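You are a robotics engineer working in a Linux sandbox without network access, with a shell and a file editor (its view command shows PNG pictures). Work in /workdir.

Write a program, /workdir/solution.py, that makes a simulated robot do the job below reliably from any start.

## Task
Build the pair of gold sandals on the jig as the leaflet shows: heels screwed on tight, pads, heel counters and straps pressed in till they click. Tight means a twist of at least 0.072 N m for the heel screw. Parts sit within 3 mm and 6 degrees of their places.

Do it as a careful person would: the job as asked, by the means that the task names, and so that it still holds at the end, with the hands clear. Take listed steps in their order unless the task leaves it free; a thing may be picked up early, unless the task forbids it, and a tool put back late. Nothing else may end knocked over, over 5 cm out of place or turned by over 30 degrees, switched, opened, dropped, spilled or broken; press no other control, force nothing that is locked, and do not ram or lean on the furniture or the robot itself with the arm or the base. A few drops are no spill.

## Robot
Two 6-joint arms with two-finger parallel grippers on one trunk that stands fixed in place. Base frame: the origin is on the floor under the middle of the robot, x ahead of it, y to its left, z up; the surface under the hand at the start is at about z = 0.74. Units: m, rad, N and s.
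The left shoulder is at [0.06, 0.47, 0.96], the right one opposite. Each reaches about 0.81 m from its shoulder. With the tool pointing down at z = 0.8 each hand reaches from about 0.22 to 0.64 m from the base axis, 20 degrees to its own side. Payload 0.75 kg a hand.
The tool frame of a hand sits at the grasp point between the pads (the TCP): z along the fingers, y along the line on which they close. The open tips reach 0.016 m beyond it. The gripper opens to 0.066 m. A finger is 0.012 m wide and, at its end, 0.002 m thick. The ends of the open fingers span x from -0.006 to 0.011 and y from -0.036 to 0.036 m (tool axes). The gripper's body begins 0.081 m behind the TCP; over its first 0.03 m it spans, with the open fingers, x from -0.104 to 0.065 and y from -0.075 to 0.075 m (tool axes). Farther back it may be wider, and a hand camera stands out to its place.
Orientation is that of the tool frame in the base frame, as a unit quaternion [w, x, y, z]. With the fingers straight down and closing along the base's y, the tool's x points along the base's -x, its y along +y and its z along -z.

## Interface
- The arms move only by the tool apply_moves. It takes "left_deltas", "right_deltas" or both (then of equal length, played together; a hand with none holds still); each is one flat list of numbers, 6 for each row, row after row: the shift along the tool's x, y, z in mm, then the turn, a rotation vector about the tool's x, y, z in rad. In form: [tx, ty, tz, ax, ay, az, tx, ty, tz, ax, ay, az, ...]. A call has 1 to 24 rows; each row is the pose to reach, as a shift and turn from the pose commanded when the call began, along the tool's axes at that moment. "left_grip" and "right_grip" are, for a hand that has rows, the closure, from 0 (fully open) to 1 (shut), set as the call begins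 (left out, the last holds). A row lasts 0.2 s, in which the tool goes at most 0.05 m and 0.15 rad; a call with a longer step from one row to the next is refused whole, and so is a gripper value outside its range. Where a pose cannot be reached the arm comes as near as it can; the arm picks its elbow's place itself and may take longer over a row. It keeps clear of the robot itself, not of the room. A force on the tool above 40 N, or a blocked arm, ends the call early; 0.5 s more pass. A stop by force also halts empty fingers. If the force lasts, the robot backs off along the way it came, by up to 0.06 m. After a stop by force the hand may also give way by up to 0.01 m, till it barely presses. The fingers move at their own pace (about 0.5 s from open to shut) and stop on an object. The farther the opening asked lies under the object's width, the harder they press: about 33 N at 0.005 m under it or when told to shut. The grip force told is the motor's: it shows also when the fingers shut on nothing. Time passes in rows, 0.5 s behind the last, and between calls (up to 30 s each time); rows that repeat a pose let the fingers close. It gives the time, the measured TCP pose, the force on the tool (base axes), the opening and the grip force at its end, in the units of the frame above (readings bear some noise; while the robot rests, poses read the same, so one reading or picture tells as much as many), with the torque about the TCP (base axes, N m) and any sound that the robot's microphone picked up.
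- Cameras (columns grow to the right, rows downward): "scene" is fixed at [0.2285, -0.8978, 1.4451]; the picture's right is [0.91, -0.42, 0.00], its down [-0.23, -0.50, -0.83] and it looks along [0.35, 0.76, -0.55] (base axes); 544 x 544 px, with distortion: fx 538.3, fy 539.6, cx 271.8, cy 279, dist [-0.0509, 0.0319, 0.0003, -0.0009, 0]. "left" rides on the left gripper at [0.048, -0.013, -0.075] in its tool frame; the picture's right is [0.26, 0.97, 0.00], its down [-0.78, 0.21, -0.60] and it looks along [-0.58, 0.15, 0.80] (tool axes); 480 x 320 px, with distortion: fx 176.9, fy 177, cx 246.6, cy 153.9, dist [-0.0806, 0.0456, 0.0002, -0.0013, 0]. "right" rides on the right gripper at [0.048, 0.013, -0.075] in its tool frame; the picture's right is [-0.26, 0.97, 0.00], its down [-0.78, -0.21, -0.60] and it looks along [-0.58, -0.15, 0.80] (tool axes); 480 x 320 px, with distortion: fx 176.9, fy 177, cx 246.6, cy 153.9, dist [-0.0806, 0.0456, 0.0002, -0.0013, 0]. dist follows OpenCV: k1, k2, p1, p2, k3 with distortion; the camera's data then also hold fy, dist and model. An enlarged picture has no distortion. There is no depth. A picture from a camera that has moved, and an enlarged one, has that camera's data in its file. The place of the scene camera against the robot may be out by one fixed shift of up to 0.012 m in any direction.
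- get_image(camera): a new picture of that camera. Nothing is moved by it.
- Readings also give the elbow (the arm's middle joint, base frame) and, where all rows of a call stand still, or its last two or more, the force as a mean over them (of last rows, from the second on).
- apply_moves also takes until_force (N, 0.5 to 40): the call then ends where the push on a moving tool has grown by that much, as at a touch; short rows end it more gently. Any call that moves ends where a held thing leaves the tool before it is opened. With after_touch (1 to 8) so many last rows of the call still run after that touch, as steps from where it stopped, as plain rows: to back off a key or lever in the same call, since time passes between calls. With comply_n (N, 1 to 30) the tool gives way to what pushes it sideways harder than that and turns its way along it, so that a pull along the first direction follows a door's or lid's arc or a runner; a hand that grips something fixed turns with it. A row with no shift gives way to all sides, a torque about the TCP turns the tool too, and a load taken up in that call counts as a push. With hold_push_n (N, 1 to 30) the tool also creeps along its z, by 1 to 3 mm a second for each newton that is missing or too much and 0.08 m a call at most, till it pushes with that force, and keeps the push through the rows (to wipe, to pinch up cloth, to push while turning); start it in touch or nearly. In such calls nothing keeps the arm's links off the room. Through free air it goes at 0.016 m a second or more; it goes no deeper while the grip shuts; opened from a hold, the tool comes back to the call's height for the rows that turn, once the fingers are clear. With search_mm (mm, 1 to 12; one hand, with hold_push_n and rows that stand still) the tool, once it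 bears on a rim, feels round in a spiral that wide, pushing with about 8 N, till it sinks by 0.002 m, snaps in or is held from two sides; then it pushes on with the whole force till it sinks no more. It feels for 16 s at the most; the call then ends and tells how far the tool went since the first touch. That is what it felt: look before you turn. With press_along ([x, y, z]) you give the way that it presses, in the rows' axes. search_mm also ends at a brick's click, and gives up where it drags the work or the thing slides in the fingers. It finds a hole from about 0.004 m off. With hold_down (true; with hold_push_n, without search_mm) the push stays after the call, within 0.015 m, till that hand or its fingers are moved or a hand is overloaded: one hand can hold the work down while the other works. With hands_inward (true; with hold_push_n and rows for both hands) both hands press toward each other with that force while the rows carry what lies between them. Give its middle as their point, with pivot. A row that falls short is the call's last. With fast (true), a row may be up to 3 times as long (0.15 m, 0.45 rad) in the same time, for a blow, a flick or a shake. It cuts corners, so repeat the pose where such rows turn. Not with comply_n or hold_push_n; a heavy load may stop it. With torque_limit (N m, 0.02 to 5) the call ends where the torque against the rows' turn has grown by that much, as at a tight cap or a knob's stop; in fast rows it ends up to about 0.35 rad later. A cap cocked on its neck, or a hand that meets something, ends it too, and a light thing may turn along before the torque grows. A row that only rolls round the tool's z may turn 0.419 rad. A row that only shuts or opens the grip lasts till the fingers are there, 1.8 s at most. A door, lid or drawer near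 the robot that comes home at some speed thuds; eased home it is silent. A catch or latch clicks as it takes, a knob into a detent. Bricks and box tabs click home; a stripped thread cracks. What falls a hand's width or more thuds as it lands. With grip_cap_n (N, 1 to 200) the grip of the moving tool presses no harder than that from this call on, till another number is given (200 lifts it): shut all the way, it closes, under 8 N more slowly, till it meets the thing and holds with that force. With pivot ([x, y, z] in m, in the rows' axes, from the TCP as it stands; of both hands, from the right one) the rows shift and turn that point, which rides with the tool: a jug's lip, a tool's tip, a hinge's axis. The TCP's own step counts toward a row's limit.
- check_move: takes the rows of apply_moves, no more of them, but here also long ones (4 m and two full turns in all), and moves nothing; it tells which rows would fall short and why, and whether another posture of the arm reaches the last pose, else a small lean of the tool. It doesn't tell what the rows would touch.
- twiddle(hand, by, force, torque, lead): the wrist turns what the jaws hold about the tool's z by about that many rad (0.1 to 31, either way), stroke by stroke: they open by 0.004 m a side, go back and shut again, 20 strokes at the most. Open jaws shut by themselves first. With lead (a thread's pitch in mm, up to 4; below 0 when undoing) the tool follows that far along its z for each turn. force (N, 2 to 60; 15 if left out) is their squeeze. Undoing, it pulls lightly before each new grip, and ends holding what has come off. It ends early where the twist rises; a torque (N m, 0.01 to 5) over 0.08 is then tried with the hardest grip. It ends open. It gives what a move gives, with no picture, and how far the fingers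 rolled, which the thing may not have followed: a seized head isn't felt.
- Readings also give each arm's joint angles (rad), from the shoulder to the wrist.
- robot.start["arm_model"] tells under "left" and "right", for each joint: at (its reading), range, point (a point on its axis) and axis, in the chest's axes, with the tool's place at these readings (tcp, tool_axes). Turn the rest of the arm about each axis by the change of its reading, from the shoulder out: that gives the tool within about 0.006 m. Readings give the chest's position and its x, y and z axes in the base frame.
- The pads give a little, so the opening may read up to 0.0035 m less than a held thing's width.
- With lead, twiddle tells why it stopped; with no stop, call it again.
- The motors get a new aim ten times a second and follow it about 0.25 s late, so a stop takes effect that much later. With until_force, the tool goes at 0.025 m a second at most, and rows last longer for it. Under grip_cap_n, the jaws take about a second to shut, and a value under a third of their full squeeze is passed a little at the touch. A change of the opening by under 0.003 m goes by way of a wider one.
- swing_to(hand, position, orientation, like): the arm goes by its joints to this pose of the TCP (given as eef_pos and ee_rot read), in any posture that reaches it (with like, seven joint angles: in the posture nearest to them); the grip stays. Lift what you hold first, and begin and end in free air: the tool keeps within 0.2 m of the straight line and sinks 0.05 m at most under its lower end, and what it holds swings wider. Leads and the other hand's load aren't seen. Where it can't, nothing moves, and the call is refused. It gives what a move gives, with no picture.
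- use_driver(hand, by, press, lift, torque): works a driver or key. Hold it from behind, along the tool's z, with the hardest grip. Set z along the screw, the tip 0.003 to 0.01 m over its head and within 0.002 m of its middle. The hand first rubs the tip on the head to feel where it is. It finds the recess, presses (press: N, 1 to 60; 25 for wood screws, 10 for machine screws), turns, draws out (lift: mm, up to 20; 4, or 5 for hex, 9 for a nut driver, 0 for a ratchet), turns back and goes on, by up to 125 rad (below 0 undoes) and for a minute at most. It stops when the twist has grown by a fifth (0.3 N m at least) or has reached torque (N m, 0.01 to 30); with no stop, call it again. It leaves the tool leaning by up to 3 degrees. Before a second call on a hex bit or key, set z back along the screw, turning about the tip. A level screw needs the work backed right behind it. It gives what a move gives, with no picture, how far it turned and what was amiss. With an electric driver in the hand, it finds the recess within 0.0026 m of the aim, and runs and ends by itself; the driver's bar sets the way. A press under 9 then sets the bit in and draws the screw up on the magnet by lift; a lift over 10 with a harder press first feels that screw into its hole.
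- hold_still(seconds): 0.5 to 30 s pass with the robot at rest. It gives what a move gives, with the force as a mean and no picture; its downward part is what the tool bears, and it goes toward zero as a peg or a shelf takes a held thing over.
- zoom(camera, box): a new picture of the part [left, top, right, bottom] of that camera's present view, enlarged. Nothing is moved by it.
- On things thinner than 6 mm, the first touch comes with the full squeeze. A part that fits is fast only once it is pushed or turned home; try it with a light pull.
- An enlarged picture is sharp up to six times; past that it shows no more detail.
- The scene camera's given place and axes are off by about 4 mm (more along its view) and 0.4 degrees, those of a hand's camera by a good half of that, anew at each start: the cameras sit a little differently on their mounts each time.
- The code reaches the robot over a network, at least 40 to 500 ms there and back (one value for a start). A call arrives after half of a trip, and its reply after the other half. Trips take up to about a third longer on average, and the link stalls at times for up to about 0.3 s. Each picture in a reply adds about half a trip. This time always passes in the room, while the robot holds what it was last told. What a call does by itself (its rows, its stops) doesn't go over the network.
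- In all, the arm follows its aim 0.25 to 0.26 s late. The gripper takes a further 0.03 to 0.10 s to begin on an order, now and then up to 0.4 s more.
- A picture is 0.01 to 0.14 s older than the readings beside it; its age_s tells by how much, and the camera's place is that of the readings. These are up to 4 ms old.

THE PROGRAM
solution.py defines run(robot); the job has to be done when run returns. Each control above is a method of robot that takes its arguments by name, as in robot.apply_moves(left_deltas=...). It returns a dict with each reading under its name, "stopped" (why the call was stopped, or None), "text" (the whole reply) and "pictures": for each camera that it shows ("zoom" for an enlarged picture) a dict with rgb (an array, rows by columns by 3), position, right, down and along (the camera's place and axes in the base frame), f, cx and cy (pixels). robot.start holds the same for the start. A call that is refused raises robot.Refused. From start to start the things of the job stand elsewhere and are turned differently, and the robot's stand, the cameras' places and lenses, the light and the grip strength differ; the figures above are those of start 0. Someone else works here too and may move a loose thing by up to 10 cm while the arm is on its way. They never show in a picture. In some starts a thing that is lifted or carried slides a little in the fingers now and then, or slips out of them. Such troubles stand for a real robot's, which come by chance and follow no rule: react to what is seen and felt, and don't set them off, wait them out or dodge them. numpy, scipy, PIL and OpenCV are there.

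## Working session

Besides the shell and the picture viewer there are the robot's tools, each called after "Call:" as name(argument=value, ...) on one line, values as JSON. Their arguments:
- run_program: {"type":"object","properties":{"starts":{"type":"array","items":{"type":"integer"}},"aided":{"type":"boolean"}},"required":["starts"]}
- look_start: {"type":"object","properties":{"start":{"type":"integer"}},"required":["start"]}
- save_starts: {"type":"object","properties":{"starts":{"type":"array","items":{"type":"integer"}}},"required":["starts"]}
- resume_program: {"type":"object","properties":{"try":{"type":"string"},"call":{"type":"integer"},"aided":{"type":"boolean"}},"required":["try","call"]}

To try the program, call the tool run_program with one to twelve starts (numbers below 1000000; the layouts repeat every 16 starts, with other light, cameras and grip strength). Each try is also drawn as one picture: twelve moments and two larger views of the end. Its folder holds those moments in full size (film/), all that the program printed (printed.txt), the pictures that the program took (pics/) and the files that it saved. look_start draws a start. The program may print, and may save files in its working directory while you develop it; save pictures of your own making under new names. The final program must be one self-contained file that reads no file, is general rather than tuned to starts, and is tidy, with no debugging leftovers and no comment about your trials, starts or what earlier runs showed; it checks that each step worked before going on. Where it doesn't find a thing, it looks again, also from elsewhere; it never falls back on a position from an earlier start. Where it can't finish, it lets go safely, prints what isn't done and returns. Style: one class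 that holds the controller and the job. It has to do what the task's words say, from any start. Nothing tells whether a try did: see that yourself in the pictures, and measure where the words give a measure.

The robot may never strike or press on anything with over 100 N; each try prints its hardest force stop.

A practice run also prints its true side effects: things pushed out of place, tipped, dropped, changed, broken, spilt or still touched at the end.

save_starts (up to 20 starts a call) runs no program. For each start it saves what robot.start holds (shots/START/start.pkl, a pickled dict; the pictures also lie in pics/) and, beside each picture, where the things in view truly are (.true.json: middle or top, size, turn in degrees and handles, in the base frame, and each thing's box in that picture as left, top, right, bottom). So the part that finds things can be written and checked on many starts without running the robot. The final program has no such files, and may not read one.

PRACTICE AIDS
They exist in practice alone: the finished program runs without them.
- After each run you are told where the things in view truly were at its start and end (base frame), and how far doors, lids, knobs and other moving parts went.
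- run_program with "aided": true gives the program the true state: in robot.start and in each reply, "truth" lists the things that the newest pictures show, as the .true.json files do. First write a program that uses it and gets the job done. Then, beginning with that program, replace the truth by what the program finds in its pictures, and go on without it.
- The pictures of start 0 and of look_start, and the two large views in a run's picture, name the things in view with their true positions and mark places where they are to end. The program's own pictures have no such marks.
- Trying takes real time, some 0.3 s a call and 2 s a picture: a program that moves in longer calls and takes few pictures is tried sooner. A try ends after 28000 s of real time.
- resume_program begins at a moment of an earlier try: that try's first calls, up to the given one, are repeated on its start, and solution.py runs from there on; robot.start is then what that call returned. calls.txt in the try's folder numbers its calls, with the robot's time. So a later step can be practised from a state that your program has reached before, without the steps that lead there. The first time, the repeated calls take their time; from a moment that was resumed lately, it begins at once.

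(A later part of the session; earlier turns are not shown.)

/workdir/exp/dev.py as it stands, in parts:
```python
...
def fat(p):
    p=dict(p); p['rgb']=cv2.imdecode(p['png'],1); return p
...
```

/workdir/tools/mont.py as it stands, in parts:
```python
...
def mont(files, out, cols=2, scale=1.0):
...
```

```bash
cd /workdir && cat exp/dev.py exp/collect.py solution.py tools/mont.py
```

```text
import sys,pickle,time; sys.path[:0]=['/workdir/src','/workdir/tools']
from d_vision import *
from mont import mont
np.set_printoptions(precision=2,suppress=True,linewidth=200)
def fat(p):
    p=dict(p); p['rgb']=cv2.imdecode(p['png'],1); return p
def slim(p):
    p=dict(p); p['png']=cv2.imencode('.png',p.pop('rgb'))[1]; return p
def campose(p):
    R=np.array([p['right'],p['down'],p['along']]).T; u,_,vt=np.linalg.svd(R); return pose(p['position'],u@vt)
def draw(view,targets,bodies,scale=1,spacing=3):
    im=cv2.resize(view.rgb[...,::-1],None,fx=scale,fy=scale,interpolation=cv2.INTER_CUBIC)
    for b in targets:
        t=outline(view,b,bodies,spacing)
        if not len(t.points): continue
        find_edges(t,4); s=edge_errors(t,.8).sure
        for p,k in zip(t.pixels,s):
            cv2.circle(im,tuple(int(round(v*16)) for v in (p+.5)*scale-.5),10,(255,0,0) if k>.4 else (0,0,255),-1,cv2.LINE_AA,4)
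    return im
def shapefit(groups,params,builders,reaches,prior=3.,fixed=(),verbose=True):
    """groups: list of (views,targets,bodies,free); builders: list of (fn(params)->pieces, [bodies])"""
    keys=[(k,i) for k in params if k not in fixed for i in range(np.size(params[k]))]
    for k in params: params[k]=np.array(params[k],float)
    p0={k:v.copy() for k,v in params.items()}
    pts=lambda fn:np.vstack([p.points for p in fn(params)])
    free=[]
    for g in groups:
        for f in g[3]:
            if not among(f,free): free.append(f)
    idx={id(f.frame):k for k,f in enumerate(free)}
    n=len(keys); size=n+6*len(free)
    for reach in reaches:
        D={}
        for fn,bs in builders:
            m=mesh(*fn(params)); base=m.points; d=np.zeros(base.shape+(n,),np.float32)
            for j,(k,i) in enumerate(keys):
                params[k].flat[i]+=.01; d[...,j]=(pts(fn)-base)/.01; params[k].flat[i]-=.01
            for b in bs: b.shape=m; D[id(b)]=d
        traces=[outline(v,b,g[2],4) for g in groups for v in g[0] for b in g[1]]
        traces=[find_edges(t,reach) for t in traces if len(t.points)]
        for blur in np.geomspace(reach/2,max(reach/7,.6),4):
            N=np.zeros((size,size)); r=np.zeros(size); ss=sw=sn=0
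            for j,(k,i) in enumerate(keys): N[j,j]=prior**-2; r[j]=(p0[k].flat[i]-params[k].flat[i])/prior**2
            for k,f in enumerate(free):
                b=slice(n+6*k,n+6*k+6); N[b,b]=f.information; r[b]=f.information@offset(f.about,f.frame.local)
            for t in traces:
                s=edge_errors(t,blur); cols=[];rows=[]
                if id(t.body) in D:
                    a,b=t.body.shape.ends[t.edge].T; d=D[id(t.body)]
                    rows.append(np.einsum('ni,nij->nj',s.pull*(1-t.along[:,None]),d[a])+np.einsum('ni,nij->nj',s.pull*t.along[:,None],d[b])); cols+=list(range(n))
                sg={}
                for fr in lineage(t.body): sg[id(fr)]=[fr,1]
                for fr in lineage(t.view.camera): sg.setdefault(id(fr),[fr,0])[1]-=1
                for i,(fr,g) in sg.items():
                    if g and i in idx: rows.append(g*levers(fr,s.points,s.pull)); cols+=list(range(n+6*idx[i],n+6*idx[i]+6))
                if not rows: continue
                A=np.hstack(rows); w=.5*s.sure*t.trust/s.spread**2
                N[np.ix_(cols,cols)]+=A.T@(A*w[:,None]); r[cols]+=A.T@(w*s.error); ss+=np.sum(s.sure*s.error**2); sw+=s.sure.sum(); sn+=len(w)
            x=np.linalg.solve(N,r)
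            for j,(k,i) in enumerate(keys): params[k].flat[i]+=x[j]
            for k,f in enumerate(free): f.frame.local=nudged(f.frame.local,x[n+6*k:n+6*k+6])
            for t in traces:
                if id(t.body) in D:
                    a,b=t.body.shape.ends[t.edge].T; d=D[id(t.body)]@x[:n]; t.points=t.points+d[a]*(1-t.along[:,None])+d[b]*t.along[:,None]
        if verbose: print('reach',reach,'rms %.3f sure %.3f n %d'%(np.sqrt(ss/sw),sw/sn,sn))
    for fn,bs in builders:
        m=mesh(*fn(params))
        for b in bs: b.shape=m
    return traces
def showp(P):
    for k,v in P.items(): print(k,'=',np.round(v,2).tolist(),end='; ')
    print()
from dev import *
from c_models import *
from e_arm import *
MOUNT={'left':pose([.048,-.013,-.075],[-.5443,-.4189,1.2644]),'right':pose([.048,.013,-.075],[-.4485,-.5834,1.759])}
class C:
    def __init__(s,robot):
        s.robot=robot; s.B=np.array([t for t in robot.start['truth'] if 'board' in t['name']][0]['centre']); s.B[2]=.74
        s.table=node(np.eye(4),shape=table_shape()); s.T=[node(np.eye(4),shape=board_shape()),node(np.eye(4),shape=jig_shape())]+[node(pose((-.076,k*.18,.009)),shape=sole_shape(k)) for k in(1,-1)]
        s.x={h:np.zeros(15) for h in HANDS}; s.obs={h:[] for h in HANDS}; s.q={}; s.gap={}; s.note(robot.start); s.log=[]
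        s.fing=[finger_shape(k) for k in(1,-1)]
        g=np.stack(np.meshgrid(np.arange(-.195,.21,.012),np.arange(-.47,.47,.012)),-1).reshape(-1,2)
        eye=np.array([0,0,5.]); rays=unit(level(g,0)-eye); d,p,_=cast(eye,rays,[s.table]+s.T); k=np.isin(p,(TABLE,MAT,JIG,WHITE,WOOD,CREAM))
        s.pts,s.pp=(eye+rays*d[:,None])[k],p[k]
    def note(s,r):
        s.r=r
        for h in HANDS:
            w,x,y,z=r[h+'_ee_rot']; T=pose(np.array(r[h+'_eef_pos'])-[.06,.47*SIDE[h],.96],Rotation.from_quat([x,y,z,w]).as_matrix()); s.q[h]=inverse(h,T); s.gap[h]=r[h+'_finger_gap']
    def base(s,h,x): return np.array([.06,.47*SIDE[h],.96])-s.B+x[12:15]
    def cam(s,h,q,x): return shifted(forward(h,q+x[:6]),s.base(h,x))@nudged(MOUNT[h],x[6:12])
    def ik(s,h,T): return inverse(h,shifted(T,-s.base(h,s.x[h])))-s.x[h][:6]
    def swing(s,h,T):
        q=s.ik(h,T); q=q+lag(h,q)[0]; T=shifted(forward(h,q),[.06,.47*SIDE[h],.96]); x,y,z,w=Rotation.from_matrix(T[:3,:3]).as_quat()
        s.note(s.robot.swing_to(hand=h,position=T[:3,3].tolist(),orientation=[w,x,y,z],like=np.insert(q,2,0).tolist()))
    def grip(s,h,g): s.note(s.robot.apply_moves(**{h+'_deltas':[0]*6,h+'_grip':g}))
    def pic(s,h,box): return s.robot.zoom(camera=h,box=[int(v) for v in box])['pictures']['zoom']
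    def look(s,h,target=None,size=.05,tag=None):
        from scipy.optimize import least_squares
        x=s.x[h]; cam=node(s.cam(h,s.q[h],x)); tool=node(inv(nudged(MOUNT[h],x[6:12])),cam)
        bodies=[s.table]+s.T+[node(pose((0,k*s.gap[h]/2,0)),tool,f) for k,f in zip((1,-1),s.fing)]
        pics=[s.pic(h,[0,0,480,320])]; v=make_view(pics[0],cam); n=len(s.obs[h])
        if n<2:
            piv=world(tool)[:3,3]; st,sc=search_pose(v,s.pts,s.pp,piv,[.008]*3+[.05]*3,crowd=200); cam.local=inv(nudged(pose(piv),st)@pose(-piv))@cam.local
        balance(v,bodies); r=fit([v],s.T,bodies,[loose(cam,spread(10,3) if n<4 else spread(1,.3))],(10,5,4) if n<4 else (4,))
        if r.found.sum()>200:
            s.obs[h].append((s.q[h],cam.local.copy(),np.linalg.cholesky(np.linalg.inv(r.covariance[0]*4+np.linalg.inv(spread(.3,.08)))).T))
            f=lambda x:np.concatenate([W@offset(c,s.cam(h,q,x)) for q,c,W in s.obs[h]]+[x/np.r_[.03,.01,.01,.06,.06,.06,[.003]*3,[.004]*3,[.01]*3]])
            s.x[h]=least_squares(f,x,x_scale=.01,loss='soft_l1',f_scale=2).x
        if target is not None:
            u,d=project(v,target); w=np.clip(size*v.f/d,27,150); pics.append(s.pic(h,np.clip([u[0]-1.5*w,u[1]-w,u[0]+1.5*w,u[1]+w],0,[480,320]*2)))
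        s.log.append(dict(h=h,q=s.q[h],gap=s.gap[h],cam=cam.local.copy(),pics=[slim(p) for p in pics],tag=tag,found=r.found.sum()))
    def aim(s,h,target,az,el,dist):
        best=None
        d=-np.array([np.cos(az)*np.cos(el),np.sin(az)*np.cos(el),np.sin(el)])
        for roll in np.arange(0,6.28,.26):
            a=unit(np.cross(d,EX+.3*EY)); R=rot(d*roll)@np.c_[a,np.cross(d,a),d]@rot(EX*-.42)
            T=pose(target-d*dist,R)@inv(MOUNT[h]); q=s.ik(h,T)
            pts=apply(T,[(0,.036,.016),(0,-.036,.016)]+[(x,y,z) for x in(-.104,.065) for y in(-.06,.06) for z in(-.081,-.13)]+[(0,0,-.2)])
            if leeway(q)>0 and pts[:,2].min()>.07 and not np.any((abs(pts[:,1])<.23)&(pts[:,0]>.17+pts[:,2]*.6)):
                c=abs(q-s.q[h]).max()-2*min(leeway(q),.3)
                if best is None or c<best[0]: best=(c,T)
    def go(s,h,T):
        T0=shifted(forward(h,s.q[h]+s.x[h][:6]),s.base(h,s.x[h]))
        for X in(T0,T):
            if X[2,3]<.15:
                X=shifted(X,EZ*(.16-X[2,3]))
                if leeway(s.ik(h,X))>-.1: s.swing(h,X)
        s.swing(h,T); s.note(s.robot.hold_still(seconds=.5))
    def park(s,h): s.go(h,pose(np.array([.25,.55*SIDE[h],1.1])-s.B,DOWN))
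def run(robot):
    c=C(robot); rng=np.random.default_rng(1)
    for h in HANDS: c.look(h)
    c.park('right')
    for h in HANDS:
        k=SIDE[h]
        for y,az,el in((.3,3.14,1.2),(.15,k*2.2,1.),(.25,k*1.2,1.1),(.1,k*2.6,.9)):
            T=c.aim(h,np.array([0,k*y,0]),az,el,.3)
            if T is not None: c.go(h,T); c.look(h)
        for t in robot.start['truth']:
            P=np.array(t['centre'])-c.B
            if t['name'] not in('block heel','heel counter','wide strap','bow strap','heel screw','heel pad') or P[1]*k<0: continue
            n=0
            for az,els in [(a,(.5,.7,.9,1.1)) for a in np.arange(5)*1.257+rng.uniform(0,1)]+[(3,(1.45,))]:
                if t['name']=='heel pad' and n>=2: break
                for el in els:
                    T=c.aim(h,P,az,el,.19 if el<.8 else .17)
                    if T is not None: break
                if T is None: continue
                try: c.go(h,T)
                except robot.Refused as e: print(e); continue
                c.look(h,P,max(t['size'])*.62,t); n+=1
        c.go(h,pose((0,k*.3,.12),DOWN))
        for g in(0,.3,.6,.9):
            c.grip(h,g); c.log.append(dict(h=h,q=c.q[h],gap=c.gap[h],tag='finger',pics=[slim(c.pic(h,b)) for b in([0,0,480,320],[165,70,325,177])]))
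        c.grip(h,0)
        if h=='left': c.park(h)
    pickle.dump((c.log,c.x,c.B,robot.start['truth']),open('log.pkl','wb'))
import os; os.environ['OMP_NUM_THREADS']='1'
import sys; sys.path.insert(0,'/workdir/exp')
from collect import run
import sys, cv2, numpy as np
def mont(files, out, cols=2, scale=1.0):
    ims=[cv2.imread(f) if isinstance(f,str) else f for f in files]
    if scale!=1: ims=[cv2.resize(i,None,fx=scale,fy=scale,interpolation=cv2.INTER_CUBIC if scale>1 else cv2.INTER_AREA) for i in ims]
    h=max(i.shape[0] for i in ims); w=max(i.shape[1] for i in ims)
    rows=(len(ims)+cols-1)//cols
    M=np.zeros((rows*h,cols*w,3),np.uint8)
    for k,i in enumerate(ims):
        M[(k//cols)*h:(k//cols)*h+i.shape[0],(k%cols)*w:(k%cols)*w+i.shape[1]]=i
    cv2.imwrite(out,M)
if __name__=='__main__':
    mont(sys.argv[4:], sys.argv[1], int(sys.argv[2]), float(sys.argv[3]))
```

View /workdir/start0/pics/000_scene.png

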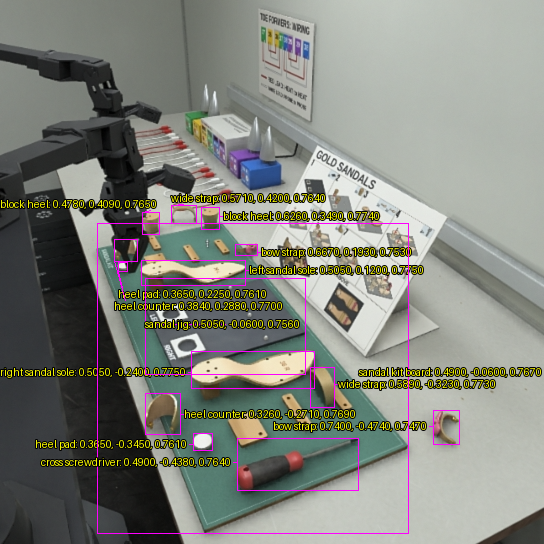

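```bash
cd /workdir && mkdir -p tmp && cat > exp/see6.py <<'E'
from dev import *
import collections
for S in (9,6,12):
    log,x,B,truth=pickle.load(open(f'/workdir/runs/006_start{S}/log.pkl','rb'))
    d=collections.defaultdict(list)
    for e in log:
        t=e['tag']
        if isinstance(t,dict): d[(t['name'],tuple(np.round((np.array(t['centre'])-B)*1000)),t.get('yaw'),t.get('tilt'))].append(e)
    print(S,len(log))
    for k,v in d.items(): print(' ',k[0],np.array(k[1]),k[2:],len(v),[int(e['found']) for e in v])
E
cd exp && python see6.py; ls /workdir /workdir/tmp | head -60
```

```text
9 76
  block heel [150. 478.  20.] (179.0, 82) 6 [305, 296, 19, 15, 223, 183]
  block heel [242. 277.  25.] (72.0, 0) 3 [56, 0, 279]
  heel screw [-140.  216.   18.] (115.0, 0) 5 [322, 433, 322, 340, 330]
  heel pad [-125.  285.   21.] (-90.0, 0) 2 [358, 454]
  heel counter [-81. 500.  20.] (-147.0, 89) 6 [230, 269, 140, 130, 48, 60]
  wide strap [ 98. 270.  20.] (-61.0, 89) 5 [583, 466, 337, 404, 468]
  bow strap [ 91. 461.  20.] (86.0, 0) 6 [548, 376, 98, 145, 246, 247]
  heel screw [-158.  386.   18.] (28.0, 0) 6 [225, 367, 403, 136, 128, 138]
  heel pad [-125. -285.   21.] (-90.0, 0) 2 [156, 162]
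  heel counter [ 143. -358.   30.] (-94.0, 11) 6 [521, 259, 163, 188, 402, 384]
  wide strap [  40. -285.   35.] (-90.0, 0) 6 [370, 196, 421, 499, 608, 541]
  bow strap [ 169. -305.   13.] (11.0, 72) 5 [230, 145, 362, 396, 370]
6 81
  block heel [-51. 464.  25.] (-179.0, 0) 6 [357, 347, 157, 98, 73, 151]
  block heel [ 93. 506.  25.] (-64.0, 0) 6 [482, 350, 75, 0, 234, 156]
  heel screw [-124.  342.   18.] (-14.0, 0) 6 [211, 309, 314, 69, 178, 209]
  heel pad [-125.  285.   21.] (-90.0, 0) 2 [335, 539]
  heel counter [175. 505.  20.] (-173.0, 89) 6 [244, 173, 34, 0, 121, 131]
  wide strap [-28. 375.  33.] (53.0, 0) 6 [437, 427, 440, 162, 196, 162]
  bow strap [120. 339.  29.] (127.0, 0) 6 [626, 383, 190, 330, 464, 306]
  heel screw [  5. 309.  18.] (162.0, 0) 6 [402, 410, 299, 405, 383, 354]
  heel pad [-125. -285.   21.] (-90.0, 0) 2 [168, 196]
  heel counter [ 192. -311.   21.] (153.0, 90) 5 [289, 96, 82, 354, 387]
  wide strap [  55. -297.   33.] (158.0, 0) 6 [342, 226, 192, 502, 598, 476]
  bow strap [ -43. -336.   29.] (-178.0, 0) 6 [300, 187, 172, 400, 331, 511]
12 68
  block heel [-82. 483.  25.] (-102.0, 0) 5 [283, 213, 174, 31, 82]
  block heel [  1. 464.  20.] (-157.0, 81) 6 [379, 409, 101, 119, 250, 201]
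  heel pad [-125.  285.   21.] (-90.0, 0) 2 [238, 420]
  heel counter [-105.  349.   30.] (150.0, 11) 6 [361, 425, 221, 175, 175, 173]
  wide strap [ 64. 280.  33.] (-88.0, 0) 6 [539, 438, 328, 277, 374, 265]
  bow strap [205. 322.  20.] (166.0, 0) 4 [239, 70, 102, 318]
  heel screw [ 61. 496.   3.] (-16.0, 80) 6 [238, 195, 92, 76, 192, 85]
  heel pad [-125. -285.   21.] (-90.0, 0) 2 [116, 267]
  heel counter [  13. -296.   30.] (105.0, 11) 6 [330, 336, 182, 478, 526, 459]
  wide strap [ 181. -369.   15.] (-20.0, 77) 3 [46, 184, 232]
  bow strap [ 157. -272.   16.] (-23.0, 75) 4 [274, 234, 362, 445]
/workdir:
exp
pics
runs
shots
solution.py
src
start0
tmp
tools

/workdir/tmp:
a.png
b.png
board.pkl
board3.pkl
cams.pkl
o.txt
```

```bash
cd /workdir/exp && cat > see6b.py <<'E'
from dev import *
name=sys.argv[1]; ims=[]
for S in map(int,sys.argv[2].split(',')):
    log,x,B,truth=pickle.load(open(f'/workdir/runs/006_start{S}/log.pkl','rb'))
    for e in log:
        t=e['tag']
        if isinstance(t,dict) and t['name']==name: ims.append(fat(e['pics'][1])['rgb'][:,70:410,::-1])
a,b=map(int,sys.argv[3].split(':'))
mont(ims[a:b],'/workdir/tmp/'+sys.argv[4],4,float(sys.argv[5]) if len(sys.argv)>5 else 1)
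E
python see6b.py 'block heel' 12 0:12 a.png .8; python see6b.py 'heel counter' 9 0:12 b.png .8
```

```text
(no output)
```

View /workdir/tmp/a.png

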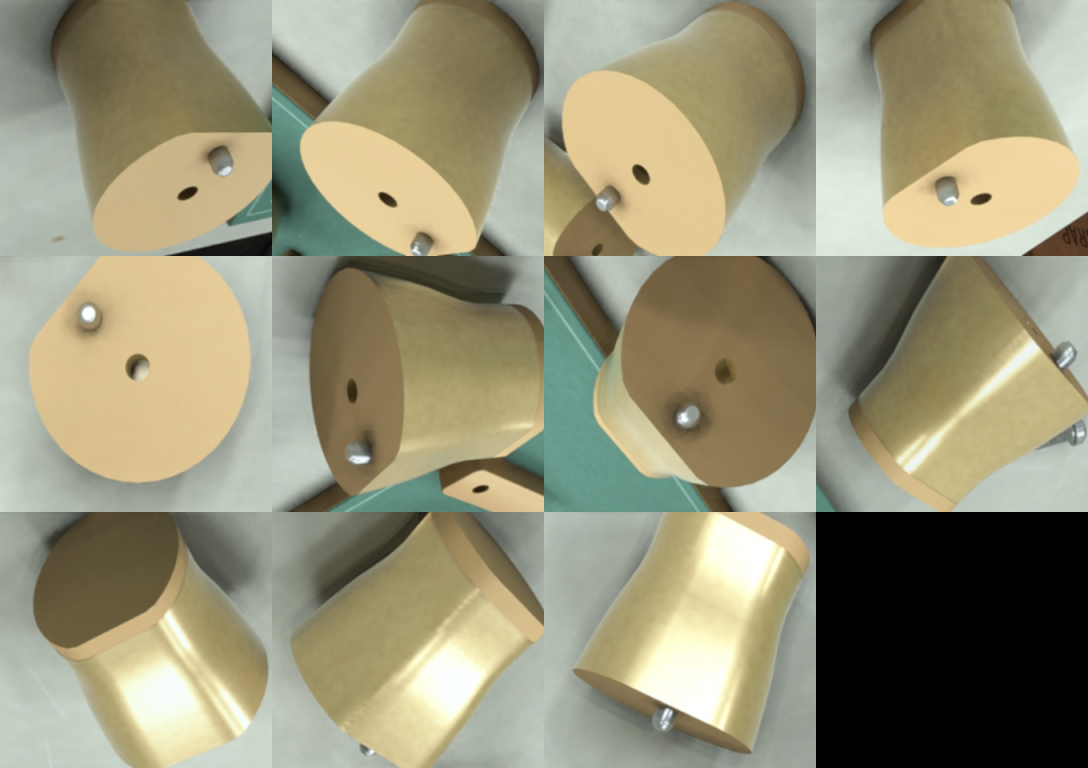

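View /workdir/tmp/b.png

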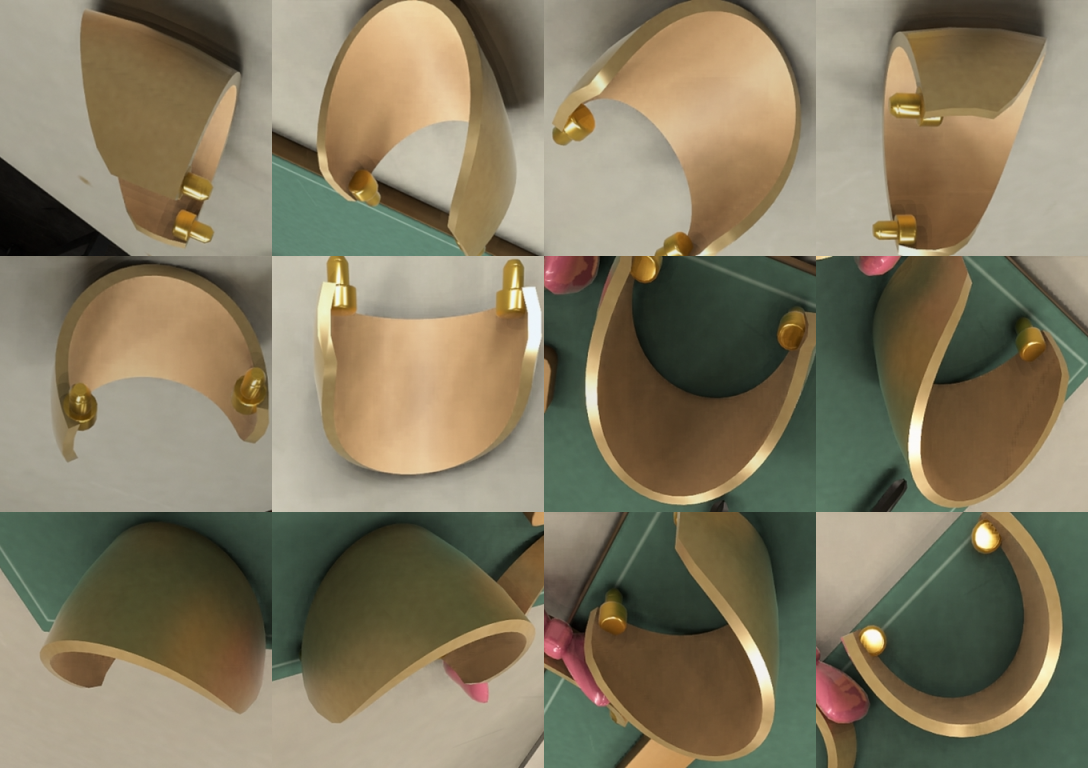

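```bash
cd /workdir/exp && python see6b.py 'wide strap' 9 0:12 a.png .8; python see6b.py 'bow strap' 9 0:12 b.png .8;  python see6b.py 'heel screw' 12,9 0:12 c.png .7; python see6b.py 'heel pad' 12,9 0:4 d.png .7; cat > t.py <<'E'
from dev import *
log,x,B,truth=pickle.load(open(f'/workdir/runs/006_start9/log.pkl','rb'))
ims=[]
for e in log:
    if e['tag']=='finger' and e['h']=='right': ims+=[fat(p)['rgb'][...,::-1] for p in e['pics']]; print(e['gap'])
mont(ims[:6]+[cv2.imread('/workdir/tmp/d.png')[:,:476],cv2.imread('/workdir/tmp/d.png')[:,476:]],'/workdir/tmp/d.png',2,1)
E
python t.py
```

```text
0.066
0.0462
0.026
0.006
```

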